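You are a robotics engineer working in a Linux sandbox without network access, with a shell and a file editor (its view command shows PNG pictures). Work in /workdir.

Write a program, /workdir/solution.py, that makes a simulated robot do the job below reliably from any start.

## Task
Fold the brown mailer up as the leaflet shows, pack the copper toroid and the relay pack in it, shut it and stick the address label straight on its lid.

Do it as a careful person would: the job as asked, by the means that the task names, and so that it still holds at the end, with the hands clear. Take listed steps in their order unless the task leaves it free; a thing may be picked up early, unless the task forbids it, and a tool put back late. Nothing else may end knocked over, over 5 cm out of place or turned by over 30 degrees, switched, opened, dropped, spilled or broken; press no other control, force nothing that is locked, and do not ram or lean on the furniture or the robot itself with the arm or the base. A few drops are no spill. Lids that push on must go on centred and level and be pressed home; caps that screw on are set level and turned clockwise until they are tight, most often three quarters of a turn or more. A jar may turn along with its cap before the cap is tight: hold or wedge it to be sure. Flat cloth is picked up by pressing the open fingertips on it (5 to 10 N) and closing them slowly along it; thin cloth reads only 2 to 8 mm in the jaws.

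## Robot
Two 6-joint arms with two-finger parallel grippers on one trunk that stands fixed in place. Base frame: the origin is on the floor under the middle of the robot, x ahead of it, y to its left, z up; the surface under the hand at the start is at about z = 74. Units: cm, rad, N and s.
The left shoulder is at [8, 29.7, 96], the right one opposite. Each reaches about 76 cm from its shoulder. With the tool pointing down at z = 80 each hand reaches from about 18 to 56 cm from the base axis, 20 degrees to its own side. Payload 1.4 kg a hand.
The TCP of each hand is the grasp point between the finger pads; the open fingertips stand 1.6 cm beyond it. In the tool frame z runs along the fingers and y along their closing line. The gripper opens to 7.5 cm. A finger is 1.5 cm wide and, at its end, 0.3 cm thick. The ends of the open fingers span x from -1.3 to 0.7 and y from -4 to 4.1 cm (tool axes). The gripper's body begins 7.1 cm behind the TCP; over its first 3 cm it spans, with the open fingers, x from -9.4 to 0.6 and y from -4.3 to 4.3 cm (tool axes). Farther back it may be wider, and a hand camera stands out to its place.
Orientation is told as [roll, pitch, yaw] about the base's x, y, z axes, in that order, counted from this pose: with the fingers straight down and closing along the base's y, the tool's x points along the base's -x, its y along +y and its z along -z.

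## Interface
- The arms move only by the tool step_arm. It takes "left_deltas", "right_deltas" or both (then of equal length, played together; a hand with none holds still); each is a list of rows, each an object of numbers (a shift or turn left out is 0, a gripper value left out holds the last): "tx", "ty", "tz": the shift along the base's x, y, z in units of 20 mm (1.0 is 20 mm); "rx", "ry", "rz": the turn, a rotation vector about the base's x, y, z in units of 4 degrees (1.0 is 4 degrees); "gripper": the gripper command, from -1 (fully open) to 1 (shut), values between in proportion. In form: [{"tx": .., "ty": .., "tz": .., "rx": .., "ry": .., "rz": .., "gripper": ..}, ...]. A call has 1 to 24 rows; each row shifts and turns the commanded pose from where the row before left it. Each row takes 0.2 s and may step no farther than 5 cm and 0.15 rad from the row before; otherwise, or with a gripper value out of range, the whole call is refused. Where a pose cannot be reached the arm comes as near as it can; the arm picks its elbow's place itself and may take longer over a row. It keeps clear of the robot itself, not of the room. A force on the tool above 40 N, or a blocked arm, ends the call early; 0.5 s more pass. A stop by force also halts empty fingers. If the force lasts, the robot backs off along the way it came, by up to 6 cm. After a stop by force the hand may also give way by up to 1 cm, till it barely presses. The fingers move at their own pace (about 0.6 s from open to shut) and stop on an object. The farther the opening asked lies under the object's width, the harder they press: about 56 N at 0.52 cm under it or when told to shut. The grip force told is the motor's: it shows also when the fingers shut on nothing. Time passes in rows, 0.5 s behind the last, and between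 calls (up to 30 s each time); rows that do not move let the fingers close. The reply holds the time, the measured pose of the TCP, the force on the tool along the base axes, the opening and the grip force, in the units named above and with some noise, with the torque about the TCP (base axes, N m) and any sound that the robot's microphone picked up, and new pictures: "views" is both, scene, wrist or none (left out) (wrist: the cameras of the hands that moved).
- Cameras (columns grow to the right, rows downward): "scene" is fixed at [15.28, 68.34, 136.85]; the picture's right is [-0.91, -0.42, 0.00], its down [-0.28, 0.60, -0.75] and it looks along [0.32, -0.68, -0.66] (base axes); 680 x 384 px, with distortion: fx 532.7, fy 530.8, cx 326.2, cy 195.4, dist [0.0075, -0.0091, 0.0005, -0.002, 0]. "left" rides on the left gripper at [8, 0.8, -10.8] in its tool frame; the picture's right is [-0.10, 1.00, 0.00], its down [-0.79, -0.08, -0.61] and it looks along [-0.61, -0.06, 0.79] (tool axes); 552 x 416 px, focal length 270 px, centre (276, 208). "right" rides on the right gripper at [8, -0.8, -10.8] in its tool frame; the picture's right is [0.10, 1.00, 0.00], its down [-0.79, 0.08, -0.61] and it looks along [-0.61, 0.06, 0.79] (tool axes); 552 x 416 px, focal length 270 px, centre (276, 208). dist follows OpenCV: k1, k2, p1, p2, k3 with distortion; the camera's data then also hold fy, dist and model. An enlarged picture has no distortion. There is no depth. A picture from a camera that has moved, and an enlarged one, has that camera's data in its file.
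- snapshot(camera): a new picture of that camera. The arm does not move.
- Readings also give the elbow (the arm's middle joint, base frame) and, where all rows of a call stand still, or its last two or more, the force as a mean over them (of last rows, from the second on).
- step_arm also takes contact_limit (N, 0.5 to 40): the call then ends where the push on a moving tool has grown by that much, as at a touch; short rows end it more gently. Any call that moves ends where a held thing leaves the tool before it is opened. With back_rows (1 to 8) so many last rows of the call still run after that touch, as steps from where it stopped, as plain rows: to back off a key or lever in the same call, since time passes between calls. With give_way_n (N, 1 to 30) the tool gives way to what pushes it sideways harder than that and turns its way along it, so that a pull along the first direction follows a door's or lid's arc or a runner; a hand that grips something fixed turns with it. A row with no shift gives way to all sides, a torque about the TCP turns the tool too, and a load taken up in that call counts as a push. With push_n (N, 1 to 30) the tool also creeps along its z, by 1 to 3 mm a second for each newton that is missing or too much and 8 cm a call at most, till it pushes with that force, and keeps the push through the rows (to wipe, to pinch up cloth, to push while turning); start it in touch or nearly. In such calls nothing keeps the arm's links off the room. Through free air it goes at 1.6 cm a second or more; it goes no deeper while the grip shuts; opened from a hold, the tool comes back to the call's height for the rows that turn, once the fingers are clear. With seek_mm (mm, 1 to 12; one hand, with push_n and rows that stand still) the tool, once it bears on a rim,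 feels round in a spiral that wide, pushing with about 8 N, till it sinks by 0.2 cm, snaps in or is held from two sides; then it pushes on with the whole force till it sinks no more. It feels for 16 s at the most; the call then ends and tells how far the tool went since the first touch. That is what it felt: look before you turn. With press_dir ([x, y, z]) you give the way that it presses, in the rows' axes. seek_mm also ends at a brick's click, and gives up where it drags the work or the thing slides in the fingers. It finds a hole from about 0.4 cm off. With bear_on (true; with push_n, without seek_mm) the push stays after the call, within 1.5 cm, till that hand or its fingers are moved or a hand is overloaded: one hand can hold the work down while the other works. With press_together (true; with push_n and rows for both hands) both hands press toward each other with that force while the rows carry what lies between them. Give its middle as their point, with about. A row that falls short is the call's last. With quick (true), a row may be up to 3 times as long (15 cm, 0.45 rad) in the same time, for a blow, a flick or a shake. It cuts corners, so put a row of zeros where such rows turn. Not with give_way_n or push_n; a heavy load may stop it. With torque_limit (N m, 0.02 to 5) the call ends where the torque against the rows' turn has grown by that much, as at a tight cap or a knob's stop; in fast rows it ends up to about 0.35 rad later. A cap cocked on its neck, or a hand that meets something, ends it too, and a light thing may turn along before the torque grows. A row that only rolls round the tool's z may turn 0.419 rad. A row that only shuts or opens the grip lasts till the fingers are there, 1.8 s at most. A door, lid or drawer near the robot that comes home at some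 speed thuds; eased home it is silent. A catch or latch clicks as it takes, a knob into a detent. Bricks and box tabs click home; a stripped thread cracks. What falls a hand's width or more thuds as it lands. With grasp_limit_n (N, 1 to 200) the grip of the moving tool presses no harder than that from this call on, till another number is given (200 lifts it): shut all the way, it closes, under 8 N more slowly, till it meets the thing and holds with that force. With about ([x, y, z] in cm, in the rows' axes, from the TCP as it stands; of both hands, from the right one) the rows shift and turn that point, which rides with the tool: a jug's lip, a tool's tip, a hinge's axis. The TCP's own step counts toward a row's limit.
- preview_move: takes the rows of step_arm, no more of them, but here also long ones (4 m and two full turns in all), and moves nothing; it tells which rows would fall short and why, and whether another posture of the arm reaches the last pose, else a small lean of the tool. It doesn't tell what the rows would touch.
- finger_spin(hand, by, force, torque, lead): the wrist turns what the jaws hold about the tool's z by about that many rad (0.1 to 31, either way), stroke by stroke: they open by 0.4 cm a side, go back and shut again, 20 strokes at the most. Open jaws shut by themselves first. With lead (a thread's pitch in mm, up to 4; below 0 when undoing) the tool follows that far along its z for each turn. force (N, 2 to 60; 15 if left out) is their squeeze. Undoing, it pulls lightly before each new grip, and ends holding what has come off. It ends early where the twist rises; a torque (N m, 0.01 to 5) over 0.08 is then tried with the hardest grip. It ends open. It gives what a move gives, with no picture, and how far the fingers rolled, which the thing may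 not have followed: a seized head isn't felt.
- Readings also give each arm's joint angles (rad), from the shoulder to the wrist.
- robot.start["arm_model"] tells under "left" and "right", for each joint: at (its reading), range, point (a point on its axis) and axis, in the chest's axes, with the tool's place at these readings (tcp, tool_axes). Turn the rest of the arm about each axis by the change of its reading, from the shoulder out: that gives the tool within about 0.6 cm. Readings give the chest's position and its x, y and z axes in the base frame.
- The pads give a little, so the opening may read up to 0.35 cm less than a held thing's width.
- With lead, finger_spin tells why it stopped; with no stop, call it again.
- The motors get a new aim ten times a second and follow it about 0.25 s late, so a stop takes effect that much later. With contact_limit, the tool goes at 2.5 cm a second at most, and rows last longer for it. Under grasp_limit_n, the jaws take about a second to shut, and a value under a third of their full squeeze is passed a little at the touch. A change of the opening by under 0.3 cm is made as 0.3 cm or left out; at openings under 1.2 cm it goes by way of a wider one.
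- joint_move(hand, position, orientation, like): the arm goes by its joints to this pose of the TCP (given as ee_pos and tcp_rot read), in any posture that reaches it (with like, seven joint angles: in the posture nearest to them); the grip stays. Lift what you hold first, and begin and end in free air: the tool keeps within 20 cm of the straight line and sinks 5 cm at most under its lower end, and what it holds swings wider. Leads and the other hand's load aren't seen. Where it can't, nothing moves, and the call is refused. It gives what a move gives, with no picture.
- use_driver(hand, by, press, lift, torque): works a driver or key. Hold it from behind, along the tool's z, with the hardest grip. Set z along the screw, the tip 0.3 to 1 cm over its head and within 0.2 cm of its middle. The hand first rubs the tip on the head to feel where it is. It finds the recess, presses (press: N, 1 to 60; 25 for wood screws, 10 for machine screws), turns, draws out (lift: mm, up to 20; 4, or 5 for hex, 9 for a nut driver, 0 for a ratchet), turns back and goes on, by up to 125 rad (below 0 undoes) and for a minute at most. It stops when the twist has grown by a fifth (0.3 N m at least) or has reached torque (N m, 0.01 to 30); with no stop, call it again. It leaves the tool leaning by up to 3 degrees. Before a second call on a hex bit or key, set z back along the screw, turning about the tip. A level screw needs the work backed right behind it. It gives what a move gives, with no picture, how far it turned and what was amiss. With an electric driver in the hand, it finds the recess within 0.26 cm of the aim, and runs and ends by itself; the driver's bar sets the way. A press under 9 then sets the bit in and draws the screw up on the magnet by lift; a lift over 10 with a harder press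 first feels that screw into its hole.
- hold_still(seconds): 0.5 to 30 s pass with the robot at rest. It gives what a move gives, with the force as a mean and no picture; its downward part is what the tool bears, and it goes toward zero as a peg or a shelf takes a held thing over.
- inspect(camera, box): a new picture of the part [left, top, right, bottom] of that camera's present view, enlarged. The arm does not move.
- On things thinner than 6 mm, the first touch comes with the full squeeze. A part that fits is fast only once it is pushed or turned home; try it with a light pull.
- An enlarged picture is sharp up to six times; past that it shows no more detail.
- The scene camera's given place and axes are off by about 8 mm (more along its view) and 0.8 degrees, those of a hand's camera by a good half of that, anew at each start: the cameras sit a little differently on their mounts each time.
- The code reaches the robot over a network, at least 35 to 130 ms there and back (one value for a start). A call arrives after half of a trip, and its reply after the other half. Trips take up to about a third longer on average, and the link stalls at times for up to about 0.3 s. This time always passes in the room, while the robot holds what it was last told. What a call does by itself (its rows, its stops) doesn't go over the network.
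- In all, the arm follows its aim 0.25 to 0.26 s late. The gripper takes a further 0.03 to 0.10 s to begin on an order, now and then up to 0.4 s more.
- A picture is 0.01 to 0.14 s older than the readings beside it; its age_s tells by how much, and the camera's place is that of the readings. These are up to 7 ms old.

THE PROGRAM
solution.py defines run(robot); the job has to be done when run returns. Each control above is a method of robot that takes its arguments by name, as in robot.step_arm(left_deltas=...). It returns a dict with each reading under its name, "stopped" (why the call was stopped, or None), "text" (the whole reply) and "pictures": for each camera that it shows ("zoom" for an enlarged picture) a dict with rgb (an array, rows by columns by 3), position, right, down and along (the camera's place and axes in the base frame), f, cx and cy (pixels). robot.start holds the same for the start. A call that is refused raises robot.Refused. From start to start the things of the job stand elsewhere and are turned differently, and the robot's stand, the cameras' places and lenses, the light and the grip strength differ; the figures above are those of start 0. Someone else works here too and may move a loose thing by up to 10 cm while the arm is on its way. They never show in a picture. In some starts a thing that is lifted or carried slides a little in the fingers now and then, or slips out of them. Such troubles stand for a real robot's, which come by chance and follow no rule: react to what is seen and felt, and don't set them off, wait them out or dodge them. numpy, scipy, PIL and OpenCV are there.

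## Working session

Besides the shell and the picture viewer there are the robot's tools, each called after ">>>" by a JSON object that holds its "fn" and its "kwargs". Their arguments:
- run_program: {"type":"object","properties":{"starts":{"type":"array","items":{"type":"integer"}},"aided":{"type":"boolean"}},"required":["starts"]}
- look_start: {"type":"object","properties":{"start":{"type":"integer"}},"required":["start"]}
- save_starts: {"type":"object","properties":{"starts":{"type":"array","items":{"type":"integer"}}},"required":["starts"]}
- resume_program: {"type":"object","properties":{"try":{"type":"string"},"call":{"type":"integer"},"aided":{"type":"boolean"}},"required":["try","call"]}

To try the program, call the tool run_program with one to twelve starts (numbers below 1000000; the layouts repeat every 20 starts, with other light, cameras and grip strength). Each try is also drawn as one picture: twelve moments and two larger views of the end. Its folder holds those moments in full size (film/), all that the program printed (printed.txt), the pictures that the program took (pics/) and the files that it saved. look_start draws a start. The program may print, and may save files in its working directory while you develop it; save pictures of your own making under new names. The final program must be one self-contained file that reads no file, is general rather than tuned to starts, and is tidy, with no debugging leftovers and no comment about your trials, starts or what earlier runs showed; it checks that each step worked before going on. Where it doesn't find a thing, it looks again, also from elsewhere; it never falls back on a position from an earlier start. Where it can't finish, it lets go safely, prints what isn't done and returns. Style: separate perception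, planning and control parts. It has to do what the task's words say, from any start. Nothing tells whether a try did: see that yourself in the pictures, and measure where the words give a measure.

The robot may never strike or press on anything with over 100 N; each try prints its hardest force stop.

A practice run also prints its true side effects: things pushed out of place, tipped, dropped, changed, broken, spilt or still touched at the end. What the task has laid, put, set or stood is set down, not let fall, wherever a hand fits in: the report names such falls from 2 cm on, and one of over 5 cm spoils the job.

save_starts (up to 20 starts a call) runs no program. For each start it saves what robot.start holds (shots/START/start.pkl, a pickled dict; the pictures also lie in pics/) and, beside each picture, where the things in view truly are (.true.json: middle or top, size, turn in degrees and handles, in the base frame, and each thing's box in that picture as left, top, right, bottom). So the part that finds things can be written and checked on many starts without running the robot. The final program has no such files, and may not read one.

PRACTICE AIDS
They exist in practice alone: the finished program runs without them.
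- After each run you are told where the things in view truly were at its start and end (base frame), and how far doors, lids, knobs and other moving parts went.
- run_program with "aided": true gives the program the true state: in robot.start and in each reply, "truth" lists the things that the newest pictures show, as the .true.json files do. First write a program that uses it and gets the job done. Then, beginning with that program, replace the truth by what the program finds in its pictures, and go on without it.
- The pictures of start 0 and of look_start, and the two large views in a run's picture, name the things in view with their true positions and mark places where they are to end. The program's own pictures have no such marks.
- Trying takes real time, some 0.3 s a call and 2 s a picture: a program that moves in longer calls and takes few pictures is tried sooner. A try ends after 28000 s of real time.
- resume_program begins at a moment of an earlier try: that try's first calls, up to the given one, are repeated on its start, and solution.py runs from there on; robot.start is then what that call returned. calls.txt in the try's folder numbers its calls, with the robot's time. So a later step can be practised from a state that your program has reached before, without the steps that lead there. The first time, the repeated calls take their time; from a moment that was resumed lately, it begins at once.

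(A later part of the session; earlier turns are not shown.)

```bash
cd /workdir; cat src/50_folding.py
```

```text
# ---------------------------------------------------------------- control: working on the card


class Bench:
    """Both hands at work on the mailer."""

    def __init__(self, rig, watcher):
        self.rig, self.belief, self.room, self.arms = rig, rig.belief, rig.room, rig.arms
        self.watcher, self.holding, self.misses = watcher, {}, collections.Counter()

    def play(self, frame, options=None, **paths):
        self.rig.play({hand: [step.within(frame) for step in path] for hand, path in paths.items()}, **options or {})

    def slide(self, plan):
        """Slides the mailer along a path under the fingertips."""
        hand, tools = plan.hand, [frame @ plan.hold for frame in plan.path]
        self.rig.travel({hand: OPEN}, **{hand: raised(tools[0], 4), OTHER[hand]: rest_pose(OTHER[hand])})
        self.rig.settle(hand, within=0.25, tries=2)
        self.watcher.look(hand)
        self.rig.play({hand: [Step(raised(tools[0], z)) for z in (2.5, 1.2)] + touch_down(tools[0], plan.PRESS)})
        held = inv(self.arms[hand].tool) @ self.belief.box
        pull = lambda a, b: plan.PRESS * (0.25 * (b[:3, 3] - a[:3, 3]) / max(gap(a, b)[0], 1) - Z)
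        self.rig.play({hand: [Step(b, force=pull(a, b)) for a, b in zip(tools, tools[1:])]})
        last = Step(tools[-1], force=pull(*tools[-2:]))
        for _ in range(3):
            end = self.arms[hand].tool @ held
            end = level(*end[:2, 3], yaw_of(end))
            self.note("slid", hand, at=np.r_[end[:2, 3], deg(yaw_of(end))], to=np.r_[plan.path[-1][:2, 3], deg(yaw_of(plan.path[-1]))])
            if gap(end, plan.path[-1])[0] < 0.4:
                break
            last = Step(last.target, force=last.force + 1.5 * np.clip(plan.path[-1][:3, 3] - end[:3, 3], -1.5, 1.5))
            self.rig.play({hand: [last] * 2})
        self.belief.put(end, 0.8, 5)
        self.let_go(hand, 4)

    def carry(self, plan):
        """Slides the mailer to a new place by its front wall."""
        hand, grip, goal = plan.hand, plan.grip, plan.goal
        self.take_hold(hand, grip, **{OTHER[hand]: rest_pose(OTHER[hand])})
        self.rig.play({hand: [Step(frame @ grip.tool) for frame in frames_between(self.holding[hand][0], goal)]})
        self.rig.settle(hand, within=0.2, tries=2)
        self.belief.put(goal, 0.6, 3)
        self.holding[hand] = (goal, grip)

    def tip(self, hand, frame, own=(0, 0, TIP)):
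        """Where a point of the tool is, in the mailer's frame."""
        return apply(inv(frame) @ self.arms[hand].tool, own)

    def stand_on(self, plan, frame, start, at):
        """Touches down gently; returns the press to ask for so that the force read comes to the plan's."""
        gentle = plan.PRESS - 7
        self.play(frame, **{plan.hand: touch_down(start, gentle, at)})
        return float(np.clip(plan.PRESS + gentle - self.rig.reply[plan.hand + "_wrist_force"][2], gentle, plan.PRESS + 2))

    def catch_edge(self, plan, frame):
        """Shuts the fingers on a flat edge, each time with their tips levelled a little differently; returns the tool's
        pose and the press."""
        hand = plan.hand
        start = plan.start(0, rad(plan.TILTS[self.misses[hand] % len(plan.TILTS)]))
        self.rig.go(speed=1, **{hand: frame @ raised(start, 0.7)})
        self.rig.settle(hand, within=0.1)
        press = self.stand_on(plan, frame, start, plan.middle)
        step = Step(start, 6.0, -Z * press, plan.middle)
        self.play(frame, dict(grasp_limit_n=13), **{hand: [step] * 5})
        self.note("catch", hand, misses=self.misses[hand])
        if self.arms[hand].opening < 6.7:
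            self.misses[hand] += 1
            self.open_pinch(hand, frame, step)
            raise Trouble("the fingers did not catch the edge")
        return start, press

    def pinch(self, plan):
        """Raises a panel's edge with one hand."""
        hand, name, other = plan.hand, plan.edge.name, OTHER[plan.hand]
        self.rig.travel({hand: OPEN}, **{hand: self.belief.box @ raised(plan.start(0), 3.5), other: rest_pose(other)})
        self.watcher.look(hand)
        frame, angle = self.belief.box, max(slope(self.belief.angles, name), 0)
        rolls = np.linspace(0, plan.roll, math.ceil(plan.roll / plan.PACE) + 1)
        if angle < rad(4):
            start, press = self.catch_edge(plan, frame)
            path, squeeze = plan.rolling(start, rolls[1:], press + 2), 13
        else:
            start = plan.start(angle, rad(0.7))
            self.rig.go(speed=1, **{hand: frame @ raised(start, 0.7)})
            press = self.stand_on(plan, frame, start, plan.standing)
            path, squeeze = plan.rolling(start, np.r_[0, 0, 0, rolls, plan.roll], press + 2), 8
        self.play(frame, dict(grasp_limit_n=squeeze), **{hand: path})
        self.note("rolled", hand)
        self.open_pinch(hand, frame, path[-1])
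        self.belief.expect(name, deg(self.belief.angles[name]) + 12, 8)

    def fold_over(self, plan, end=143, dwell=8):
        """Pushes a raised panel over to an angle, so that its crease takes a set."""
        hand, holder, edge, frame = plan.hand, OTHER[plan.hand], plan.edge, self.belief.box
        start = self.belief.angles[edge.name]
        depth = min(plan.DEPTH, edge.length * math.sin(start) - 0.4)
        self.rig.travel(dict.fromkeys(HANDS, 0), **{hand: frame @ plan.tool(start, -1.5, 1.0), holder: frame @ plan.hold.approach})
        path = [Step(plan.tool(start, depth * k, beyond)) for k, beyond in ((0, 0.9), (1, 0.9), (1, 0.7), (1, 0.4), (1, 0.1))]
        path += [Step(plan.tool(start, depth), force=-edge.out * push) for push in (1.5, 3)]
        self.play(frame, **{hand: path, holder: plan.hold.taking()})
        self.holding[holder] = (frame, plan.hold)
        angles = np.r_[np.arange(deg(start) + 5, 55, 5), np.arange(max(60, deg(start) + 5), end, 9), end]
        extra = 0.0
        for part in np.split(angles, np.searchsorted(angles, [65, 100, 130])):
            path = [Step(plan.tool(rad(a), depth), force=edge.direction(rad(a + 90)) * edge.moment / (edge.length - depth)
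                         - edge.out * (np.interp(a, [30, 70], [3, 0]) + extra * math.sin(rad(a))) - Z * np.interp(a, [140, 175], [0, 5]))
                    for a in part]
            if path:
                self.play(frame, **{hand: path})
                lag = self.tip(hand, frame, plan.corner) - apply(path[-1].target, plan.corner)
                extra += 1.5 * (lag @ edge.out) * (part[-1] > 80)
                self.note("at", hand, angle=part[-1], lag=lag)
        self.rig.robot.hold_still(seconds=dwell)
        path = [Step(plan.tool(rad(a), depth)) for a in np.arange(end - 14, 75, -14)]
        self.play(frame, **{hand: path + [Step(pose(edge.out * 0.5 * k + Z * 0.9 * k) @ path[-1].target) for k in (1, 2, 3)]})
        self.belief.nudged(0.2, 1)
        self.belief.expect(edge.name, 0.56 * end, 7)

    def take_hold(self, holder, hold, widths=None, **goals):
        """Brings the holding hand to its hold, unless it is there already; the other hand goes to its goal."""
        widths = dict(widths or {})
        there = holder in self.holding and gap(self.holding[holder][1].tool, hold.tool)[0] < 0.1
        self.release(*goals, *[] if there else [holder])
        if not there:
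            widths[holder], goals[holder] = hold.width, self.belief.box @ hold.approach
        if goals:
            self.rig.travel(widths, **goals)
        if not there:
            self.rig.settle(holder, within=0.15, tries=2)
            self.watcher.look(holder)
            self.play(self.belief.box, **{holder: hold.taking()})
            self.holding[holder] = (self.belief.box, hold)
            self.belief.nudged(0.2, 1.5)
            if isinstance(hold, FrontGrip):
                self.belief.expect("front", 89, 2)
        if OTHER[holder] in widths:
            self.rig.settle(OTHER[holder], within=0.25, tries=2)
            self.watcher.look(OTHER[holder])

    def release(self, *hands):
        """Takes these hands off the mailer, if they hold it."""
        held = {hand: self.holding.pop(hand) for hand in hands if hand in self.holding}
        for part in (lambda hold: hold.loosening(), lambda hold: hold.leaving()):
            paths = {hand: [step.within(frame) for step in part(hold)] for hand, (frame, hold) in held.items() if part(hold)}
            if paths:
                self.rig.play(paths)
        for _, hold in held.values():
            if isinstance(hold, FrontGrip) and not self.watcher.locked:
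                self.belief.expect("front", deg(hold.wall), 4)

    def reach_in(self, plan):
        first = plan.stages[0]
        self.play(self.belief.box, **{plan.hand: [Step(plan.drawn_back(first, share)) for share in (0.75, 0.5, 0.3, 0.15, 0, 0)]})

    def push(self, plan, dwell=0):
        first = plan.stages[0]
        self.take_hold(OTHER[plan.hand], plan.hold, {plan.hand: first.width}, **{plan.hand: self.belief.box @ plan.drawn_back(first)})
        self.reach_in(plan)
        self.sweep(plan)
        self.come_back(plan, dwell)

    def swing(self, plan, dwell):
        """Creases a panel by gripping it and turning it about its hinge."""
        hand, (first, gripped) = plan.hand, plan.stages[:2]
        self.take_hold(OTHER[hand], plan.hold, {hand: first.width}, **{hand: self.belief.box @ plan.drawn_back(first)})
        self.reach_in(plan)
        self.play(self.belief.box, **{hand: [plan.step(gripped)] * 4})
        self.note("gripped", hand)
        if self.arms[hand].opening < 0.1:
            raise Trouble(f"the fingers missed the {plan.panel}")
        self.sweep(plan, 1, feedback=plan.panel.endswith("wing"))
        self.come_back(plan, dwell)
        self.release(OTHER[hand])
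        self.belief.nudged(0.5, 2)

    def roll(self, plan):
        """Raises a side wall, rolls its strip over the ears and presses the tab home."""
        side, holder, s = plan.hand, OTHER[plan.hand], SIDES[plan.hand]
        axes = plan.stages[0].axes
        under = lambda out, height=0.0: placed(axes, vec(s * (19.2 + out), -2.6, 0.9 + height), tip_corner(axes, -Z))
        self.take_hold(holder, plan.hold, {side: 0}, **{side: self.belief.box @ under(3.5, 2)})
        frame, grip = self.belief.box, self.holding[holder][1]
        own = lambda steps: [step.within(inv(frame) @ self.holding[holder][0]) for step in steps]
        self.play(frame, **{holder: own(grip.lifting((3, 7, 11, 15, 19, 19))),
                            side: [Step(under(3.5, height)) for height in (1.5, 1, 0.6, 0.3, 0.1, 0)]})
        self.rig.settle(*HANDS, within=0.15, tries=2)
        self.play(frame, **{side: [Step(under(out)) for out in (2.6, 1.7, 0.8, 0)]})
        self.note("under", side)
        self.play(frame, **{holder: own(grip.lifting((15, 11, 7, 3, 0)) + [Step(grip.tool, force=grip.force)]),
                            side: [plan.step(stage) for stage in plan.between(*plan.stages[:2], 0.7)]})
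        self.sweep(plan, 1, feedback=False)
        self.note("curled", side)
        self.belief.nudged(0.4, 1.5)
        self.seat_tab(side, frame, plan.stages[-1].axes)
        for part in ("outer", "top", "inner", "front ear", "back ear"):
            self.belief.expect(f"{side} {part}", 89.5, 1)
            self.watcher.locked.add(f"{side} {part}")
        self.belief.expect("front", 88, 3)

    def seat_tab(self, side, frame, axes):
        """Squeezes a rolled wall and strokes it downward until its tab clicks."""
        astride, clicks = lambda z: placed(axes, vec(SIDES[side] * 8.4, 0, z), (0, 0, TIP)), self.rig.clicks
        self.play(frame, **{side: [Step(astride(1.6), 1.7)] * 2 + [Step(astride(1.9), 0)] * 4})
        for squeeze in (6, 7.5, 5):
            self.play(frame, dict(grasp_limit_n=squeeze), **{side: [Step(astride(1.9), 0)] * 6})
            self.note("light", side)
            if self.arms[side].opening < 0.6:
                break
            self.play(frame, **{side: [Step(astride(z), 0, -Z * squeeze * k) for z, k in ((1.6, 0.3), (1.3, 0.6), (1, 0.9), (0.7, 1.2), (0.7, 1.2))]})
            self.note("stroked", side)
            self.play(frame, dict(grasp_limit_n=200), **{side: [Step(astride(1.2), 0)] + [Step(astride(1.2), 1.6)] * 3})
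            if self.rig.clicks > clicks:
                break
            self.play(frame, **{side: [Step(astride(1.9), 1.6)] * 2 + [Step(astride(1.9), 0)] * 4})
        self.play(frame, dict(grasp_limit_n=200), **{side: [Step(astride(1.4) @ pose(-Z * back), 3) for back in (0, 0, 1, 3, 5, 7)]})
        if self.rig.clicks == clicks:
            raise Trouble(f"the {side} wall's tab did not click")

    def shut(self, plan):
        """Leads the creased tuck in behind the front wall and presses the lid down."""
        hand, holder = plan.hand, OTHER[plan.hand]
        self.take_hold(holder, plan.hold, {hand: plan.WIDE}, **{hand: self.belief.box @ plan.approach})
        frame = self.belief.box
        try:
            self.play(frame, **{hand: plan.bending})
            self.note("wedged", hand)
            self.keep_to(hand, frame, plan.leaning)
            self.note("leaned", hand)
            self.release(holder)
            self.keep_to(hand, frame, plan.leading)
            self.note("led", hand)
            self.play(frame, **{hand: plan.pressing})
            self.note("pressed", hand)
            if self.tip(hand, frame, plan.pressing[-1].at)[2] > HEIGHT + 1.1:
                raise Trouble("the lid did not go down")
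            self.rig.robot.hold_still(seconds=30)
            for name in ("lid", "tuck", "left wing", "right wing"):
                self.belief.expect(name, 90, 3)
        finally:
            self.belief.nudged(0.5, 2)
            self.let_go(hand, 3, OPEN)
            self.rig.rise(hand, TABLE_Z + 19)

    def press_lid(self, hand, hold):
        """Holds the lid down until its crease has taken a set."""
        self.rig.travel({hand: 0}, **{hand: self.belief.box @ raised(hold.tool, 4.5), OTHER[hand]: rest_pose(OTHER[hand])})
        self.play(self.belief.box, **{hand: [Step(raised(hold.tool, z), force=-Z * 3) for z in (3.5, 2.7, 2, 1.5)] + hold.taking()})
        self.rig.robot.hold_still(seconds=30)
        self.note("pressed", hand)
        self.play(self.belief.box, **{hand: hold.leaving()})
        self.belief.expect("lid", 87, 4)

    def keep_to(self, hand, frame, path):
        """Plays a path bit by bit, pushing the harder the farther the fingers trail it."""
        more = np.zeros(3)
        for first in range(0, len(path), 2):
            part = path[first:first + 2]
            for _ in range(4):
                self.play(frame, **{hand: [Step(step.target, step.width, step.force + more, step.at) for step in part]})
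                part = part[-1:]
                lag = apply(part[0].target, part[0].at) - self.tip(hand, frame, part[0].at)
                more = more + Push.GAIN * lag
                if np.linalg.norm(lag) < 0.25:
                    break
            self.note("kept", hand, lag=lag, more=more)
            if np.linalg.norm(lag) > 0.9:
                raise Trouble("something is in the hand's way")

    def raise_back_wall(self, push, pinch):
        """One hand lifts the flat back wall a little by its ear; the other slips a finger under the tuck and lifts it over."""
        self.rig.travel({pinch.hand: OPEN, push.hand: 0}, **{pinch.hand: self.belief.box @ raised(pinch.start(0), 3.5),
                                                             push.hand: self.belief.box @ push.drawn_back(push.stages[0])})
        self.watcher.look(*HANDS)
        frame = self.belief.box
        start, press = self.catch_edge(pinch, frame)
        path = pinch.rolling(start, rad([2.5, 5.5, 8]), press + 2)
        self.play(frame, dict(grasp_limit_n=13), **{pinch.hand: path})
        self.note("pinched", pinch.hand)
        if self.arms[pinch.hand].opening < 6.3:
            self.misses[pinch.hand] += 1
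            self.open_pinch(pinch.hand, frame, path[-1])
            raise Trouble("the back wall slipped from the fingers")
        self.reach_in(push)
        self.open_pinch(pinch.hand, frame, path[-1])
        self.belief.expect("back", 4, 4)
        self.take_hold(pinch.hand, push.hold)
        self.sweep(push)
        self.come_back(push, 0)

    def open_pinch(self, hand, frame, last):
        self.play(frame, dict(grasp_limit_n=200), **{hand: [Step(last.target, width, last.force * k, last.at) for width, k in
                                                            ((last.width, 0.6), (OPEN, 0.5), (OPEN, 0.4), (OPEN, 0))]
                                                     + [Step(raised(last.target, z)) for z in (0.5, 1.5, 3)]})
        self.belief.nudged(0.4, 2)

    def act(self, plan, stages, more=np.zeros(3), then=()):
        """Takes the working hand through these stages of a push, and the holding hand along if it has to tilt the mailer."""
        paths = {plan.hand: [step.within(self.belief.box) for step in [plan.step(stage, more) for stage in stages] + list(then)]}
        if "tilt" in stages[0].angles:
            frame, grip = self.holding[OTHER[plan.hand]]
            paths[OTHER[plan.hand]] = [step.within(frame) for step in grip.lifting([stage.angles["tilt"] for stage in stages])]
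        self.rig.play(paths)

    def sweep(self, plan, first=0, feedback=True):
        """Carries out a push from one of its stages on; the holding hand stays down."""
        hand, frame = plan.hand, self.belief.box
        more = np.zeros(3)
        for a, b in zip(plan.stages[first:], plan.stages[first + 1:]):
            stages = plan.between(a, b)
            for _ in range(1 + plan.CORRECTIONS):
                self.act(plan, stages, more)
                lag = apply(plan.step(b).target, plan.tip(b)) - self.tip(hand, frame, plan.tip(b))
                more, stages = more + plan.GAIN * feedback * lag, [b]
                more *= min(1.0, 5 / (np.linalg.norm(more) + 1e-9))
                if (abs(lag @ plan.normal(b)) < 0.45 and np.linalg.norm(lag) < 0.8) or not feedback:
                    break
            self.note("at", hand, angles=np.array(list(b.angles.values())), lag=lag, more=more)

    def come_back(self, plan, dwell):
        """Lets the crease take its set, and follows the panel back."""
        hand, frame = plan.hand, self.belief.box
        if dwell:
            self.rig.robot.hold_still(seconds=dwell)
        self.note("pushed", hand)
        stages = plan.stages[-1:] + plan.returns
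        self.act(plan, [stage for a, b in zip(stages, stages[1:]) for stage in plan.between(a, b, 2.0)])
        self.play(frame, **{hand: [Step(plan.drawn_back(stages[-1], share)) for share in (0, 0.2, 0.5, 1)]})
        self.belief.nudged(0.2, 1)
        for name, angle in stages[-1].angles.items():
            if name in HINGES and abs(rad(angle) - self.belief.angles[name]) > rad(3):
                self.belief.expect(name, angle, 8)

    def let_go(self, hand, height, width=None):
        goal = self.arms[hand].goal
        self.rig.play({hand: [Step(goal, force=-Z * press) for press in (4, 0)] + [Step(raised(goal, z), width) for z in (0.5, 1.5, height)]})

    def back_off(self):
        """After trouble: lets go of whatever the hands hold or press on, and draws them back."""
        card = cKDTree(apply(self.belief.box, mailer_points(self.belief.angles)))
        for hand in sorted(HANDS, key=lambda hand: hand in self.holding):
            arm = self.arms[hand]
            try:
                if hand in self.holding:
                    self.release(hand)
                elif card.query(apply(arm.tool, FINGERTIP))[0] < 3 or apply(arm.tool, FINGERTIP)[2] < TABLE_Z + 3:
                    width = min(max(arm.opening + 1.5, 2.5), OPEN)
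                    self.rig.play({hand: [Step(arm.tool @ pose(-Z * back), width) for back in (0, 0.3, 1, 2.5, 4, 5.5)]}, grasp_limit_n=200)
            except Trouble:
                self.rig.reset_command(hand)
        self.belief.nudged(0.8, 4)

    def note(self, *_, **__):
        pass
```

```bash
cd /workdir; cat src/40_control.py src/37_places.py
```

```text
# ---------------------------------------------------------------- control

JOINT_FRICTION = rad([0.42, 0.45, 0.5, 0.88, 1.0, 0.9])  # how far each joint trails its command without a load
LOAD_FRICTION = vec(0.15, 0.16, 0.165, 0.06, 0.1, 0.1)  # the share of its load that adds to that
SAG = 0.04  # the share of the arm's weight that the motors leave uncarried
JOINT_DELAY = vec(0, 0, 0, 0.9, 0.9, 0.8)  # rows by which the wrist follows later than the arm


class Arm:
    """One arm: turns true tool poses into commands, with its errors and friction allowed for."""

    def __init__(self, start, hand, belief):
        self.hand, self.belief = hand, belief
        self.kinematics = Kinematics(start, hand)
        self.drive, self.trim, self.lead = np.zeros((3, 6))
        self.width, self.lost = OPEN, False
        self.read(start)
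        self.command = self.reading
        self.aim = self.q
        self.mount = inv(self.reading) @ Picture(start["pictures"][hand], hand).read

    def read(self, reply):
        self.reading = read_pose(reply, self.hand)
        self.q = self.kinematics.solve(self.reading, self.kinematics.angles(reply))[0]
        self.opening = reply[self.hand + "_grip_width"]

    def forget_command(self):
        self.command, self.aim = self.reading, self.q

    def basis(self, q):
        return error_basis(self.kinematics, q, self.drive)

    def true_pose(self, q):
        return twisted(self.kinematics.chain(q)[0], self.belief.arm_error(self.hand, self.basis(q)))

    @property
    def tool(self):
        return self.true_pose(self.q)

    @property
    def goal(self):
        return self.true_pose(self.aim)

    def shortfalls(self):
        """By how much each joint's error keeps the two fingertips from their aims."""
        tool, points, axes = self.kinematics.chain(self.q)
        tips = apply(tool, [[0, s * self.width / 2, TIP] for s in (-1, 1)])
        return np.hstack([np.cross(axes, tip - points) for tip in tips]) * (self.aim - self.q)[:, None] / math.sqrt(2)

    @property
    def miss(self):
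        return np.linalg.norm(self.shortfalls().sum(0))

    def weight(self, q):
        """By how much the arm's own weight would bend its joints."""
        return -100 * gravity_torques(*self.kinematics.chain(q)) / self.kinematics.STIFFNESS

    def joints_for(self, target, seed):
        """Joint readings at which the tool is truly at the target, and the miss in cm."""
        q = seed
        for _ in range(2):
            error = self.belief.arm_error(self.hand, self.basis(q))
            q, miss = self.kinematics.solve(twisted(target, -error), q)
        return q, miss

    def correct(self):
        """Sets the leads so that the joints that are most to blame take out part of the last move's error."""
        error, shares = self.aim - self.q, self.shortfalls()
        off = shares @ unit(shares.sum(0)) > max(0.04, self.miss / 4)
        onward = np.clip(self.trim + 0.6 * error, -rad(1), rad(1))
        backward = -0.3 * np.sign(error) * (JOINT_FRICTION + LOAD_FRICTION * np.abs(self.weight(self.aim)))
        self.trim = np.where(off, np.where(error * self.drive > 0, onward, backward), self.trim)
        self.drive = np.where(off, np.sign(error), self.drive)

    def course(self, path):
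        """The joint angles from the present aim through a list of steps."""
        angles = [self.aim]
        for step in path:
            q, miss = self.joints_for(step.target, angles[-1])
            if miss > 0.3:
                raise Trouble(f"out of the {self.hand} arm's reach")
            angles.append(q)
        return angles

    def rows(self, path, angles):
        """The commands for a list of steps and their course, and one more in which the wrist comes to rest."""
        moves = np.diff(angles + angles[-1:] * 2, axis=0)
        ahead = JOINT_DELAY * (moves[:-1] + moves[1:]) / 2
        ahead[0] += JOINT_DELAY * moves[0] / 2
        rows = []
        for step, q, extra in zip(path + path[-1:], angles[1:] + angles[-1:], ahead):
            self.width = self.width if step.width is None else step.width
            rows.append(self.row(q, step.force, step.at, extra))
        return rows

    def row(self, q, force=None, at=None, ahead=0.0):
        """The next command on the way to these joint angles, while pushing with a force."""
        lead = np.zeros(6) if force is None else self.kinematics.lead(q, force, at)
        drive = np.clip(self.drive + (q - self.aim + 0.2 * (lead - self.lead)) / rad(0.05), -1, 1)
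        self.trim = np.where(drive * self.drive > 0, self.trim, 0) * np.exp(-np.abs(q - self.aim) / rad(15))
        self.drive, self.aim, self.lead = drive, q, lead
        weight = self.weight(q)
        friction = JOINT_FRICTION + LOAD_FRICTION * np.abs(weight + lead)
        q = q + 0.92 * drive * friction + SAG * weight + self.trim + lead + ahead
        target = self.kinematics.chain(np.clip(q, *(self.kinematics.limits + [0.004, -0.004]).T))[0]
        distance, angle = gap(self.command, target)
        target = blend(self.command, target, min(1.0, 4.9 / max(distance, 1e-9), 0.148 / max(angle, 1e-9)))
        shift = (target[:3, 3] - self.command[:3, 3]) / 2
        turn = deg(rotvec(target[:3, :3] @ self.command[:3, :3].T)) / 4
        self.command = target
        row = dict(zip(("tx", "ty", "tz", "rx", "ry", "rz"), map(float, np.r_[shift, turn])))
        row["gripper"] = float(np.clip(1 - 2 * self.width / OPEN, -1, 1))
        return row


class Rig:
    """The robot: both arms and the cameras."""

    def __init__(self, robot):
        self.robot, self.belief = robot, Belief()
        self.arms = {hand: Arm(robot.start, hand, self.belief) for hand in HANDS}
        self.room = Room({hand: arm.kinematics for hand, arm in self.arms.items()}, self.belief)
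        self.reply, self.clicks = robot.start, 0

    def send(self, rows, **options):
        """One call; returns the number of rows that were played."""
        self.reply = self.robot.step_arm(**{hand + "_deltas": r for hand, r in rows.items()}, **options)
        for arm in self.arms.values():
            arm.read(self.reply)
        self.clicks += "click" in str(self.reply.get("heard"))
        stop = self.reply["stopped"]
        for hand in rows if stop else ():
            self.arms[hand].forget_command()
        if "out of reach" in self.reply["text"]:
            for hand in rows:
                self.arms[hand].lost = True
            raise Trouble("a move fell short")
        if not stop:
            return len(next(iter(rows.values())))
        if "left the tool" not in stop:
            raise Trouble("a hand was stopped")
        row = re.search(r"row (\d+)", stop)
        return int(row[1]) if row else 1

    def play(self, paths, **options):
        """Plays lists of steps, one for each hand, together."""
        first, count = 0, max(map(len, paths.values()))
        while first < count:
            part = range(first, min(first + 23, count))
            steps = {hand: [path[min(i, len(path) - 1)] for i in part] for hand, path in paths.items()}
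            courses = {hand: self.arms[hand].course(path) for hand, path in steps.items()}
            played = self.send({hand: self.arms[hand].rows(steps[hand], courses[hand]) for hand in paths}, **options)
            first += min(played, len(part)) if not self.reply["stopped"] else max(1, min(played, len(part)) - 1)

    def grip(self, hand, width, limit=200):
        """Moves only the fingers, with a limit to their force, and waits for them."""
        self.arms[hand].width = width
        self.send({hand: [{"gripper": 1 - 2 * width / OPEN}] * 2}, grasp_limit_n=limit)

    def reset_command(self, hand):
        """In free air: has the robot take the hand's present pose for its command."""
        self.reply = self.robot.joint_move(hand=hand, position=self.reply[hand + "_ee_pos"], orientation=self.reply[hand + "_tcp_rot"],
                                           like=self.reply[hand + "_joint angles"])
        self.arms[hand].forget_command()
        self.arms[hand].read(self.reply)
        self.arms[hand].lost = False

    def line(self, start, end, speed=2.5, **step):
        distance, angle = gap(start, end)
        count = max(1, math.ceil(max(distance / speed, angle / min(0.1, speed * 0.06))))
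        return [Step(blend(start, end, (i + 1) / count), **step) for i in range(count)]

    def go(self, speed=2.5, width=None, force=None, rest=0, **targets):
        """Straight moves of one or both hands."""
        self.play({hand: self.line(self.arms[hand].goal, target, speed, width=width, force=force)
                   + [Step(target, width, force)] * rest for hand, target in targets.items()})

    def follow(self, route, widths):
        """Moves through a list of joint angles for each hand, at the greatest allowed pace; the fingers move on the way."""
        stages = [stage for start, end in zip(route, route[1:]) for stage in sweep(self.room, start, end, 3.5, 0.11)]
        moved = [hand for hand in HANDS if hand in widths or any(np.any(way[hand] != route[0][hand]) for way in route)]
        if moved:
            self.play({hand: [Step(stage[hand], widths.get(hand) if index >= len(stages) // 3 else None)
                              for index, stage in enumerate(stages)] for hand in moved})

    def rise(self, hand, height):
        now = {other: self.room.postures(other, arm.goal).q for other, arm in self.arms.items()}
        self.follow([now, {**now, hand: lifted(self.room, hand, self.arms[hand].goal, height)}], {})

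    def travel(self, widths=None, **targets):
        """Takes one or both hands through free air to these poses."""
        for hand in targets:
            if self.arms[hand].lost:
                self.reset_command(hand)
        card = apply(self.belief.box, mailer_points(self.belief.angles))
        jaws = {hand: (arm.width, (widths or {}).get(hand, arm.width)) for hand, arm in self.arms.items()}
        if any(self.room.postures(hand, tool).margin < 0 for hand, tool in targets.items()):
            raise Trouble("a place is out of reach")
        route = plan_route(self.room, {hand: arm.goal for hand, arm in self.arms.items()}, targets, jaws, card)
        self.follow(route, widths or {})

    def settle(self, *hands, within=0.12, tries=4):
        """In free air: corrects the hands until their fingertips are where they were sent."""
        for _ in range(tries):
            arms = [self.arms[hand] for hand in hands if self.arms[hand].miss > within]
            if not arms:
                break
            for arm in arms:
                arm.correct()
            self.send({arm.hand: [arm.row(arm.aim) for _ in range(2)] for arm in arms})

    def wrap_picture(self, data, source):
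        picture = Picture(data, source)
        if source != "scene":
            arm = self.arms[source]
            picture.tool, picture.basis, picture.mount = arm.reading, arm.basis(arm.q), arm.mount
            picture.opening = arm.opening
        self.belief.place_camera(picture)
        return picture

    def picture(self, source, box=None):
        if box is None:
            return self.wrap_picture(self.robot.snapshot(camera=source)["pictures"][source], source)
        reply = self.robot.inspect(camera=source, box=[int(v) for v in box])
        return self.wrap_picture(reply["pictures"]["zoom"], source)
# ---------------------------------------------------------------- planning: where the mailer should lie

BEST_PLACE = level(37.5, 0, rad(-92))


def fitting(room, frame, ways, angles, name):
    """The first of these ways to work on a panel for which there is room with the mailer in this frame, or None."""
    card = standing_card(frame, [angles], family(name))
    return next((way for way in ways if way.fits(room, frame, card)), None)


def mailer_room(room, frames, angles):
    """For each frame, how far the mailer stays from the things around it, from the robot, and from toppling off the table."""
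    shape = mailer_points(angles)
    shape = shape[np.unique(np.rint(shape / 2.2), axis=0, return_index=True)[1]]
    shape = np.vstack([shape[::3], Model(np.eye(4), angles).points[::3]])
    gaps = []
    for part in np.array_split(np.asarray(frames), len(frames) // 1000 + 1):
        points = shape @ np.swapaxes(part[:, :3, :3], 1, 2) + part[:, None, :3, 3]
        limits = [thing.distance(points) for thing in room.things.values()] + [points[..., 0] - 10.5]
        limits.append(np.where(shape[:, 2] > 1.2, room.BEAM.distance(points), np.inf))
        gaps.append(np.minimum(np.min(limits, (0, 2)), part[:, 0, 3] + 3.5 * part[:, 0, 1] - room.things["table"].edge - 5))
    return np.concatenate(gaps)


def awkwardness(frame, wanted):
    shift = np.abs(frame[:2, 3] - wanted[:2, 3])
    return shift @ [1, 0.12] + 0.3 * deg(abs(wrap(yaw_of(frame) - yaw_of(wanted))))


def best_frame(room, wanted, angles, suits):
    """The frame nearest to the wanted one in which the mailer has room and which suits the next job, also if it is
    missed a little; or None."""
    frames = sorted((level(wanted[0, 3] + x, y, yaw_of(wanted) + rad(turn)) for x in np.arange(-9, 7.6, 1.5)
                     for y in wanted[1, 3] + np.arange(-21, 22, 3) for turn in (0, -4, 4, -9, 9, -16, 16, -25, 25, -35, 35)),
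                    key=lambda frame: awkwardness(frame, wanted))
    front = 11.5 if angles["front"] < rad(55) else 6
    frames = [frame for frame, spare in zip(frames, mailer_room(room, frames, angles))
              if spare > 0.7 and min(apply(frame, vec(u, -front, 0))[0] for u in (-4, 4)) > room.things["table"].edge]
    fallback = None
    for frame in filter(suits, frames[:200]):
        if all(suits(frame @ level(0, 0.6 * way, rad(2 * way), 0)) for way in (-1, 1)):
            return frame
        fallback = frame if fallback is None else fallback
    return fallback


def frames_between(start, goal):
    count = max(1, math.ceil(max(np.array(gap(start, goal)) / [1.2, rad(4)])))
    return [blend(start, goal, share) for share in np.linspace(0, 1, count + 1)]


def plan_slide(room, start, goal, angles):
    """Frames, closely spaced, through which the mailer can slide from one to another."""
    direct = frames_between(start, goal)
    spare = mailer_room(room, direct, angles)
    if spare.min() > min(spare[0], spare[-1], 1.5) - 0.25:
        return direct
    axes = np.arange(16, 54, 1.5), np.arange(-26, 27, 2.0), rad(np.arange(0, 360, 10))
    states = np.stack(np.meshgrid(*axes, indexing="ij"), -1)
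    index = np.arange(states.size // 3).reshape(states.shape[:3])
    frames = np.array([level(*state) for state in states.reshape(-1, 3)])
    toll = 1 + 12 * np.maximum(0, 2 - mailer_room(room, frames, angles)) ** 2
    toll[np.r_[index[[0, -1]].ravel(), index[:, [0, -1]].ravel()]] = 1e6
    links = [(index.ravel(), np.roll(index, step, (0, 1, 2)).ravel(), np.linalg.norm(np.multiply(step, [1.5, 2, 2.6])))
             for step in itertools.product((-1, 0, 1), repeat=3) if any(step)]
    first, second, costs = (np.concatenate(parts) for parts in zip(*[(a, b, length * (toll[a] + toll[b])) for a, b, length in links]))
    nearest = lambda frame: np.argmin(np.linalg.norm(frames[:, :2] - frame[:2], axis=(1, 2)) + 1e-5 * toll
                                      + 20 * np.linalg.norm(frames[:, :2, 0] - frame[:2, 0], axis=1))
    before = dijkstra(csr_matrix((costs, (first, second))), indices=nearest(goal), return_predecessors=True)[1]
    nodes = [nearest(start)]
    while before[nodes[-1]] >= 0:
        nodes.append(before[nodes[-1]])
    corners = [start] + list(frames[nodes[1:-1]]) + [goal]
    spare, path, here = mailer_room(room, corners, angles), [start], 0
    while here < len(corners) - 1:
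        there = next((k for k in range(len(corners) - 1, here + 1, -1)
                      if mailer_room(room, frames_between(corners[here], corners[k]), angles).min()
                      > min(spare[here:k + 1].min(), 1.5) - 0.25), here + 1)
        path, here = path + frames_between(corners[here], corners[there])[1:], there
    return path


class Slide:
    """Slides the mailer along as much of a path as one hand can, with its open fingertips pressed on the card."""

    PRESS = 16.0

    def __init__(self, room, path, angles):
        shut = angles["lid"] > rad(80)
        spots = [(0, 0)] if shut else [(0, 0), (0, 3.5), (0, 7.3), (0, 14.5), (-5, 0), (5, 0), (-11.5, 0), (11.5, 0), (0, -6)]
        lying = lambda tips: all(abs(v) < 3.8 if shut else lies_flat((u, v), angles) for u, v, _ in tips)
        tips = vec(0, 4.2, TIP) * vec(1, 1, 1, 1, -1, 1).reshape(2, 3)
        holds = [placed(aimed(Z + side * math.tan(rad(lean)), side), vec(*spot, CARD + HEIGHT * shut), (0.3 * (lean > 0), 0, TIP))
                 for spot in spots for side in map(heading, rad(np.arange(0, 360, 30))) for lean in (0, 10)]
        holds = np.array([hold for hold in holds if lying(apply(hold, tips))])
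        tools = np.array(path)[None] @ holds[:, None]
        card = None if shut else standing_card(path[0], [angles])
        best = (0, None, None, 0)
        for hand in HANDS:
            postures = room.postures(hand, tools, OPEN)
            spare = np.minimum(room.leeway(hand, postures), tools[..., 0, 3] - room.things["table"].edge - 4.5)
            spare[:, 0] = np.minimum(spare[:, 0], room.leeway(hand, room.postures(hand, raised(tools[:, 0], 4), OPEN), card))
            spare[:, 1:][np.abs(np.diff(postures.q, axis=1)).max(-1) > 1] = 0
            spare = np.minimum.accumulate(spare, 1)
            reached = np.sum(spare > 1.2, 1)
            merit = (reached + 0.4 * np.minimum(spare[np.arange(len(holds)), reached - 1], 3)
                     - 0.05 * np.linalg.norm(holds[:, :2, 3] - [0, 2], axis=1) + 0.5 * (holds[:, 2, 2] < -0.999)) * (reached > 1)
            best = max(best, (merit.max(), hand, holds[merit.argmax()], reached[merit.argmax()]), key=lambda choice: choice[0])
        _, self.hand, self.hold, reached = best
        if self.hand is None:
            raise Trouble("no room to slide the mailer")
        self.path = path[:reached]


def vantage(room, hand, target, bearings, elevations, distances, card):
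    """The first pose with room for the hand from which its camera sees a point clear of the fingers."""
    lens = vec(8, 0, -10.8)
    tools = [placed(aimed(side * math.cos(rad(up + 16)) + Z * math.sin(rad(up + 16)), side),
                    target + distance * (side * math.cos(rad(up)) + Z * math.sin(rad(up))), lens)
             for side in map(heading, bearings) for distance in distances for up in elevations]
    spare = room.leeway(hand, room.postures(hand, tools, OPEN), card)
    return tools[np.argmax(np.minimum(spare, 1.5))]


def vantages(room, box, angles):
    """Poses from which both hands see the whole mailer."""
    points = apply(box, mailer_points(angles))
    middle = (points.min(0) + points.max(0)) / 2 * [1, 1, 0] + Z * (TABLE_Z + 4)
    for turn in (0, 15, 30):
        tools = {hand: vantage(room, hand, middle, -side * rad(np.array([125, 110, 140, 95, 75]) - turn), (42, 36, 48), (38, 34), points)
                 for hand, side in SIDES.items()}
        left, right = (room.postures(hand, tools[hand]) for hand in HANDS)
        if clearance(left.centres, right.centres, left.radii) > ARM_GAP + 2:
            return tools
    return {hand: rest_pose(hand, 100) for hand in HANDS}


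def survey_poses(shift):
    """Poses of both hands that between them show the whole table."""
    for x, y, z, turn, lean in ((25, 27, 101, -20, 0), (25, 27, 101, 22, 0), (38, 24, 99, -5, 28)):
        yield {hand: pose((x + shift, -side * (y - shift), z - shift / 2), rot(Z * rad(-side * turn)) @ rot(-Y * rad(lean)) @ TOOL_DOWN) for hand, side in SIDES.items()}


def calibration_poses(room, hand, middle):
    """Varied poses from which a hand sees the flat blank."""
    side = SIDES[hand]
    tools = [pose(middle + [x, side * y, z], rot(Z * rad(side * turn)) @ rot(Y * rad(pitch)) @ rot(X * rad(side * roll)) @ TOOL_DOWN)
             for x, y, z, turn, pitch, roll in ((5, -10, 14, 0, 0, 0), (3, -4, 10, 50, -25, 0), (0, 0, 10, -20, -25, 20),
                                                (0, -4, 9, 30, 0, -25), (3, -9, 8, 80, -10, 0), (3, 0, 8, 0, -20, 0))]
    return [tool for tool, spare in zip(tools, room.leeway(hand, room.postures(hand, tools, OPEN))) if spare > 1]
```

```bash
cd /workdir; cat src/60_job.py src/30_reach.py
```

```text
# ---------------------------------------------------------------- the job


class Job:
    """Decides from the state of things what is to be done next."""

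    MOST_TRIES = 6

    def __init__(self, robot):
        self.rig = Rig(robot)
        self.belief, self.room = self.rig.belief, self.rig.room
        self.watcher = Watcher(self.rig)
        self.bench = Bench(self.rig, self.watcher)
        self.handling = Handling(self.bench)
        self.tries, self.done, self.parked, self.home = collections.Counter(), set(), set(), BEST_PLACE
        self.peel = None  # the plan by which the label was taken, while it is in the fingers

    def angle(self, name):
        return deg(self.belief.angles[name])

    def short(self, name, wanted, enough):
        """Whether a panel needs more folding; after some tries a smaller angle will do."""
        return self.angle(name) < (wanted if self.tries[name] < 3 else enough)

    def next_task(self):
        """The next task's name, what does it, and the hinges that it may move; None when all is done."""
        open_sides = [side for side in ("right", "left") if side + " outer" not in self.watcher.locked]
        if "calibration" not in self.done:
            return "calibration", self.calibrate, []
        if "clearing" not in self.done:
            return "clearing", self.clear_the_way, []
        if len(open_sides) == 2 and self.short("front", 62, 55):
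            return "front", self.fold_front, ["front"]
        if len(open_sides) == 2 and ("back" not in self.done or self.angle("back") < 50):
            return "back", self.fold_back, ["back", "lid"]
        for side, end in [(side, "back") for side in open_sides] + [(side, "front") for side in open_sides[::-1]]:
            name = f"{side} {end} ear"
            if self.short(name, 82, 77):
                return name, functools.partial(self.fold_ear, side, end), [end, name]
        if open_sides and self.angle("back") < (81 if self.tries["uprighting"] < 2 else 0):
            return "uprighting", self.upright_back, ["back"]
        for side in open_sides:
            return side + " roll", functools.partial(self.roll, side), family(side + " outer") + ["back"]
        for item in ITEMS:
            if item.name not in self.done:
                return item.name, functools.partial(self.pack, item), []
        if self.angle("lid") < 40:
            for side in ("right", "left"):
                if self.short(side + " wing", 82, 79):
                    return side + " wing", functools.partial(self.fold_wing, side), ["lid", side + " wing"]
            if self.short("tuck", 50, 42):
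                return "tuck", self.fold_tuck, ["lid", "tuck"]
        if self.angle("lid") < 66:
            return "lid", self.shut, ["lid", "tuck"]
        if self.short("lid", 86, 78):
            return "lid", self.press_lid, ["lid"]
        if "label" not in self.done:
            return "label", self.stick_label, ["lid"]
        if "smoothing" not in self.done:
            return "smoothing", self.smooth_label, ["lid"]
        return None

    def work(self):
        """Carries out one task after the other, and looks after each what it has achieved."""
        while (task := self.next_task()) is not None:
            name, action, hinges = task
            self.tries[name] += 1
            if self.tries[name] > self.MOST_TRIES + 4 * (name in ("front", "back")):
                raise Trouble(f"{name}: it did not work out in several tries")
            try:
                action()
                self.bench.release(*HANDS)
            except Trouble as trouble:
                print(f"{name}: {trouble}")
                self.bench.back_off()
            self.watcher.observe(hinges)

    def prepare(self, planner):
        """A planner's plan for the mailer where it lies; first moves it if there is none, or if it lies awkwardly."""
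        goal = None
        for moves in range(10):
            box = self.belief.box
            plan, cost = planner(box), awkwardness(box, self.home)
            if plan is not None and (cost < 4 or moves > 4):
                return plan
            goal = best_frame(self.room, self.home, self.belief.angles, planner) if goal is None else goal
            if plan is not None and (goal is None or cost < awkwardness(goal, self.home) + 4):
                return planner(box)
            if goal is None:
                break
            self.move(goal)
        raise Trouble("there is no room for the hands")

    def stroke(self, ways, name):
        """The first of some ways to work on a panel that there is room for, once the mailer lies well."""
        return self.prepare(lambda frame: fitting(self.room, frame, ways(self.belief.angles), self.belief.angles, name))

    def move(self, goal):
        box, angles = self.belief.box, self.belief.angles
        if self.angle("front") < 55 or self.angle("lid") > 80:
            self.bench.slide(Slide(self.room, plan_slide(self.room, box, goal, angles), angles))
        else:
            self.bench.carry(plan_carry(self.room, box, goal, angles))
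            self.bench.release(*HANDS)
        self.watcher.observe(["front"] if self.angle("front") > 5 else [])

    def calibrate(self):
        self.watcher.calibrate()
        self.done.add("calibration")

    def clear_the_way(self):
        """Chooses where the mailer is to be folded, and moves an item that is in the way or hard to reach from there."""
        self.home, covered, in_the_way = plan_layout(self.room, self.belief.box, self.watcher.places)
        for item in in_the_way:
            planner = functools.partial(plan_parking, self.room, item, kept_clear=covered)
            if item.name not in self.parked and planner(self.watcher.places[item]) is not None:
                self.handling.transfer(item, planner, False)
                return self.parked.add(item.name)
        self.done.add("clearing")

    def fold_front(self):
        fold, *pinch = self.stroke(front_wall_raisings, "front").chosen
        self.bench.pinch(*pinch) if pinch else self.bench.fold_over(fold)

    def fold_back(self):
        wall = self.angle("back")
        if wall < 14:
            self.bench.raise_back_wall(*self.stroke(back_wall_raisings, "back").chosen)
        elif wall < 58:
            self.bench.push(self.stroke(lambda angles: back_wall_pushes(angles, wall, 132), "back"))
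        else:
            self.bench.push(self.stroke(wall_creases, "back"), 20)
            self.done.add("back")

    def fold_ear(self, side, end):
        if end == "back":
            self.bench.push(self.stroke(functools.partial(back_ear_pushes, side), side + " back ear"), 2)
        else:
            self.bench.swing(self.stroke(functools.partial(front_ear_swings, side), side + " front ear"), 2)

    def upright_back(self):
        self.bench.push(self.stroke(back_wall_uprightings, "back"), 10)

    def roll(self, side):
        self.bench.roll(self.stroke(functools.partial(roll_pushes, side), side + " outer"))

    def pack(self, item):
        planner = lambda place, box: plan_packing(self.room, item, place, box, self.belief.angles)
        if item not in self.watcher.places:
            self.watcher.search_item(item)
        self.prepare(lambda box: planner(self.watcher.places[item], box))
        self.handling.transfer(item, lambda place: planner(place, self.belief.box), True)
        self.watcher.forget_item(item)
        inside = self.watcher.contents()
        self.done = self.done - {other.name for other in ITEMS} | {other.name for other in inside}

    def fold_wing(self, side):
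        self.bench.swing(self.stroke(functools.partial(wing_swings, side), side + " wing"), 25)

    def fold_tuck(self):
        self.bench.swing(self.stroke(tuck_swings, "tuck"), 25)

    def shut(self):
        self.bench.shut(self.stroke(shuttings, "tuck"))

    def press_lid(self):
        self.bench.press_lid(*self.prepare(lambda box: lid_press(self.room, box, (0, -2), 13)))

    def stick_label(self):
        if self.peel is None:
            self.watcher.find_label_again()
            takers = [peel for peel in peels() if peel.can_take(self.room, self.watcher.label)]
            plan = self.prepare(lambda box: next((peel for peel in takers if peel.can_lay(self.room, box, self.belief.angles)), None))
            self.handling.peel(plan)
            self.peel = plan
        frame = self.handling.hover(self.peel)
        if frame is None:
            self.peel = None
            raise Trouble("the fingers did not get the label")
        self.handling.lay(self.peel, frame)
        self.watcher.label_on_lid()
        self.done.add("label")

    def smooth_label(self):
        self.handling.smooth(self.watcher.label_on_lid())
        self.done.add("smoothing")


def run(robot):
    job = Job(robot)
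    try:
        job.watcher.find_mounts()
        job.watcher.survey()
        job.work()
        print("The mailer is folded, packed, shut and labelled.")
    except Trouble as trouble:
        print(f"Not done: {trouble}")
        job.bench.back_off()
    with contextlib.suppress(Trouble):
        job.rig.travel(**{hand: rest_pose(hand) for hand in HANDS})
# ---------------------------------------------------------------- planning: what the arms can reach

WRIST = vec(-4.4, 0, -16.62)  # where the last two joints' axes meet, in the tool frame


def _between(a, b, count):
    return [np.asarray(a) + (np.asarray(b) - np.asarray(a)) * share for share in np.linspace(0, 1, count)]


def finger_section(back):
    """A finger's extent along the tool's x, and its thickness, so far behind its tip."""
    return -0.55 - 0.87 * back, 0.6, np.interp(back, [0, 2.6, 7], [0.28, 0.65, 2.1])


def _finger_balls():
    balls = []
    for back in (0.3, 1.1, 2.1, 3.3, 4.7, 6.2, 7.7):
        low, high, thickness = finger_section(back)
        radius = max(thickness / 2, 0.3)
        balls += [(x, thickness / 2, TIP - back, radius)
                  for x in np.linspace(low + radius, high - radius, 2 + int((high - low) / 2.2))]
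    balls.append((-8.6, 1.1, -6.3, 1.15))
    return np.vstack([np.array(balls) * [1, side, 1, 1] for side in (-1, 1)])


# Balls that cover a hand with shut fingers (x, y, z in the tool frame, and radius); the fingers' come first.
FINGER_BALLS = len(_finger_balls())
HAND_BALLS = np.vstack(
    [_finger_balls()] + [(x, y, -8.2, 1.0) for x in (-8.6, -5.9, -3.2, -0.4) for y in (-3.5, -1.2, 1.2, 3.5)]
    + [(-4.4, 0, -12.5, 3.3), (*WRIST, 4.0)] + _between((1.5, 0, -11.7, 0.9), (8.7, 0, -11.7, 1.7), 4))
JAW_SIDES = np.sign(HAND_BALLS[:, 1]) * (np.arange(len(HAND_BALLS)) < FINGER_BALLS)


class Postures:
    """Closed-form joint angles of one arm for an array of tool poses, and balls that cover the arm."""

    UPPER, FORE, FORE_SKEW, LINK = 26.4, 25.22, rad(13.76), 7.39

    def __init__(self, kinematics, tools, widths=0.0):
        side = -SIDES[kinematics.hand]
        column, shoulder_z = kinematics.points[0], kinematics.points[1, 2]
        axes, origin = tools[..., :3, :3], tools[..., :3, 3]
        wrist = origin + axes @ WRIST
        away = (wrist - column) * [1, 1, 0]
        distance = np.linalg.norm(away, axis=-1)
        out = away / distance[..., None]
        across = np.cross(Z, out)
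        dot = lambda a, b: np.sum(a * b, -1)
        in_plane = lambda angle: out * np.sin(angle)[..., None] + Z * np.cos(angle)[..., None]
        along = axes[..., 2]
        dip = (np.arctan2(dot(along, out), along[..., 2]) + rad(80)) % rad(360) - rad(80)
        link, knuckle = in_plane(dip), in_plane(dip + rad(90))
        r, z = distance - self.LINK * np.sin(dip) - 2.0, wrist[..., 2] - self.LINK * np.cos(dip) - shoulder_z
        bend = np.arccos(np.clip((r ** 2 + z ** 2 - self.UPPER ** 2 - self.FORE ** 2) / (2 * self.UPPER * self.FORE), -1, 1))
        lift = np.arctan2(r, z) - np.arctan2(self.FORE * np.sin(bend), self.UPPER + self.FORE * np.cos(bend))
        elbow = bend + self.FORE_SKEW
        spin = np.arctan2(-side * dot(axes[..., 0], np.cross(along, knuckle)), dot(axes[..., 0], knuckle))
        self.q = np.stack([-side * np.arctan2(out[..., 1], out[..., 0]), lift, elbow, dip - lift - elbow,
                           np.arccos(np.clip(-side * dot(along, across), -1, 1)), spin], -1)
        low, high = kinematics.limits.T
        self.margin = np.minimum(np.minimum(self.q - low, high - self.q).min(-1), bend - rad(33))

        fourth, fore = wrist - self.LINK * link, in_plane(lift + bend)
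        arm = (_between(fourth - 24 * fore, fourth - 5 * fore, 6) + [fourth - 1.1 * across, fourth + 1.1 * across]
               + _between(fourth + 2 * link - 5.2 * knuckle, wrist - 6.2 * knuckle, 3))
        own = HAND_BALLS[:, :3] + (np.asarray(widths)[..., None] / 2 * JAW_SIDES)[..., None] * Y
        hand = origin[..., None, :] + own @ np.swapaxes(axes, -1, -2)
        self.centres = np.concatenate([hand, np.stack(arm, -2)], -2)
        self.radii = np.r_[HAND_BALLS[:, 3], [3.0] * 6, [4.3] * 2, [3.7] * 3]


def clearance(a, b, radii):
    """Least distance between two sets of balls; leading axes broadcast."""
    apart = np.linalg.norm(a[..., :, None, :] - b[..., None, :, :], axis=-1)
    return (apart - radii[:, None] - radii[None, :]).min((-1, -2))


TIP_CORNERS = np.array([(x, y, TIP) for x in (-0.55, 0.6) for y in (-0.28, 0.28)])
ARM_GAP = 1.5


def tip_corner(axes, direction):
    """The corner of the shut fingertips that lies farthest along a direction."""
    return TIP_CORNERS[np.argmax(TIP_CORNERS @ axes.T @ direction)]


class Block:
    """An obstacle: a box with a pose and half sizes."""

    def __init__(self, place, half):
        self.place, self.half = place, np.asarray(half, float)

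    def distance(self, points):
        beyond = np.abs(apply(inv(self.place), points)) - self.half
        return np.linalg.norm(np.maximum(beyond, 0), axis=-1) + np.minimum(beyond.max(-1), 0)


class Room:
    """What the arms have to keep clear of."""

    BEAM = Block(pose((0, 0, 81)), (16.6, 43, 5.3))

    def __init__(self, kinematics, belief):
        self.kinematics, self.belief, self.things = kinematics, belief, {}

    def without(self, *names):
        room = Room(self.kinematics, self.belief)
        room.things = {name: thing for name, thing in self.things.items() if name not in names}
        return room

    def postures(self, hand, tools, widths=0.0):
        return Postures(self.kinematics[hand], np.asarray(tools), widths)

    def commanded(self, hand, steps):
        """The postures that the motors are sent to for these steps: off by the arm's errors, and farther in a push."""
        arm, tools = self.kinematics[hand], []
        for step, q in zip(steps, self.postures(hand, [step.target for step in steps]).q):
            tool = step.target if step.force is None else arm.chain(q + arm.lead(q, step.force, step.at))[0]
            tools.append(twisted(tool, -self.belief.arm_error(hand, error_basis(arm, q, 0))))
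        return self.postures(hand, tools, [step.width or 0 for step in steps])

    def body_leeway(self, hand, postures):
        """For each posture, how far (cm) it stays from the robot's body and from the joints' limits."""
        centres, radii, own = postures.centres, postures.radii, slice(len(HAND_BALLS))
        column = np.linalg.norm((centres[..., own, :] - self.kinematics[hand].points[0])[..., :2], axis=-1)
        return np.minimum.reduce([(self.BEAM.distance(centres) - radii).min(-1), (column - radii[own] - 8).min(-1),
                                  deg(postures.margin) / 5])

    def leeway(self, hand, postures, card=None):
        """The same, with the table, the things on it and these points of card counted in."""
        centres, radii, body = postures.centres, postures.radii, slice(FINGER_BALLS, None)
        gaps = [self.body_leeway(hand, postures), (centres[..., body, 2] - radii[body] - TABLE_Z).min(-1)]
        gaps += [(block.distance(centres) - radii).min(-1) for block in self.things.values()]
        if card is not None and len(card):
            gaps.append((cKDTree(card).query(centres, distance_upper_bound=9)[0] - radii).min(-1))
        return np.minimum.reduce(gaps)

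    def allows(self, hand, stroke, card):
        """Whether a hand can go through these steps."""
        postures = self.postures(hand, [step.target for step in stroke], [step.width or 0 for step in stroke])
        return self.leeway(hand, postures, card).min() > 0.4 and self.body_leeway(hand, self.commanded(hand, stroke)).min() > 0.4
```

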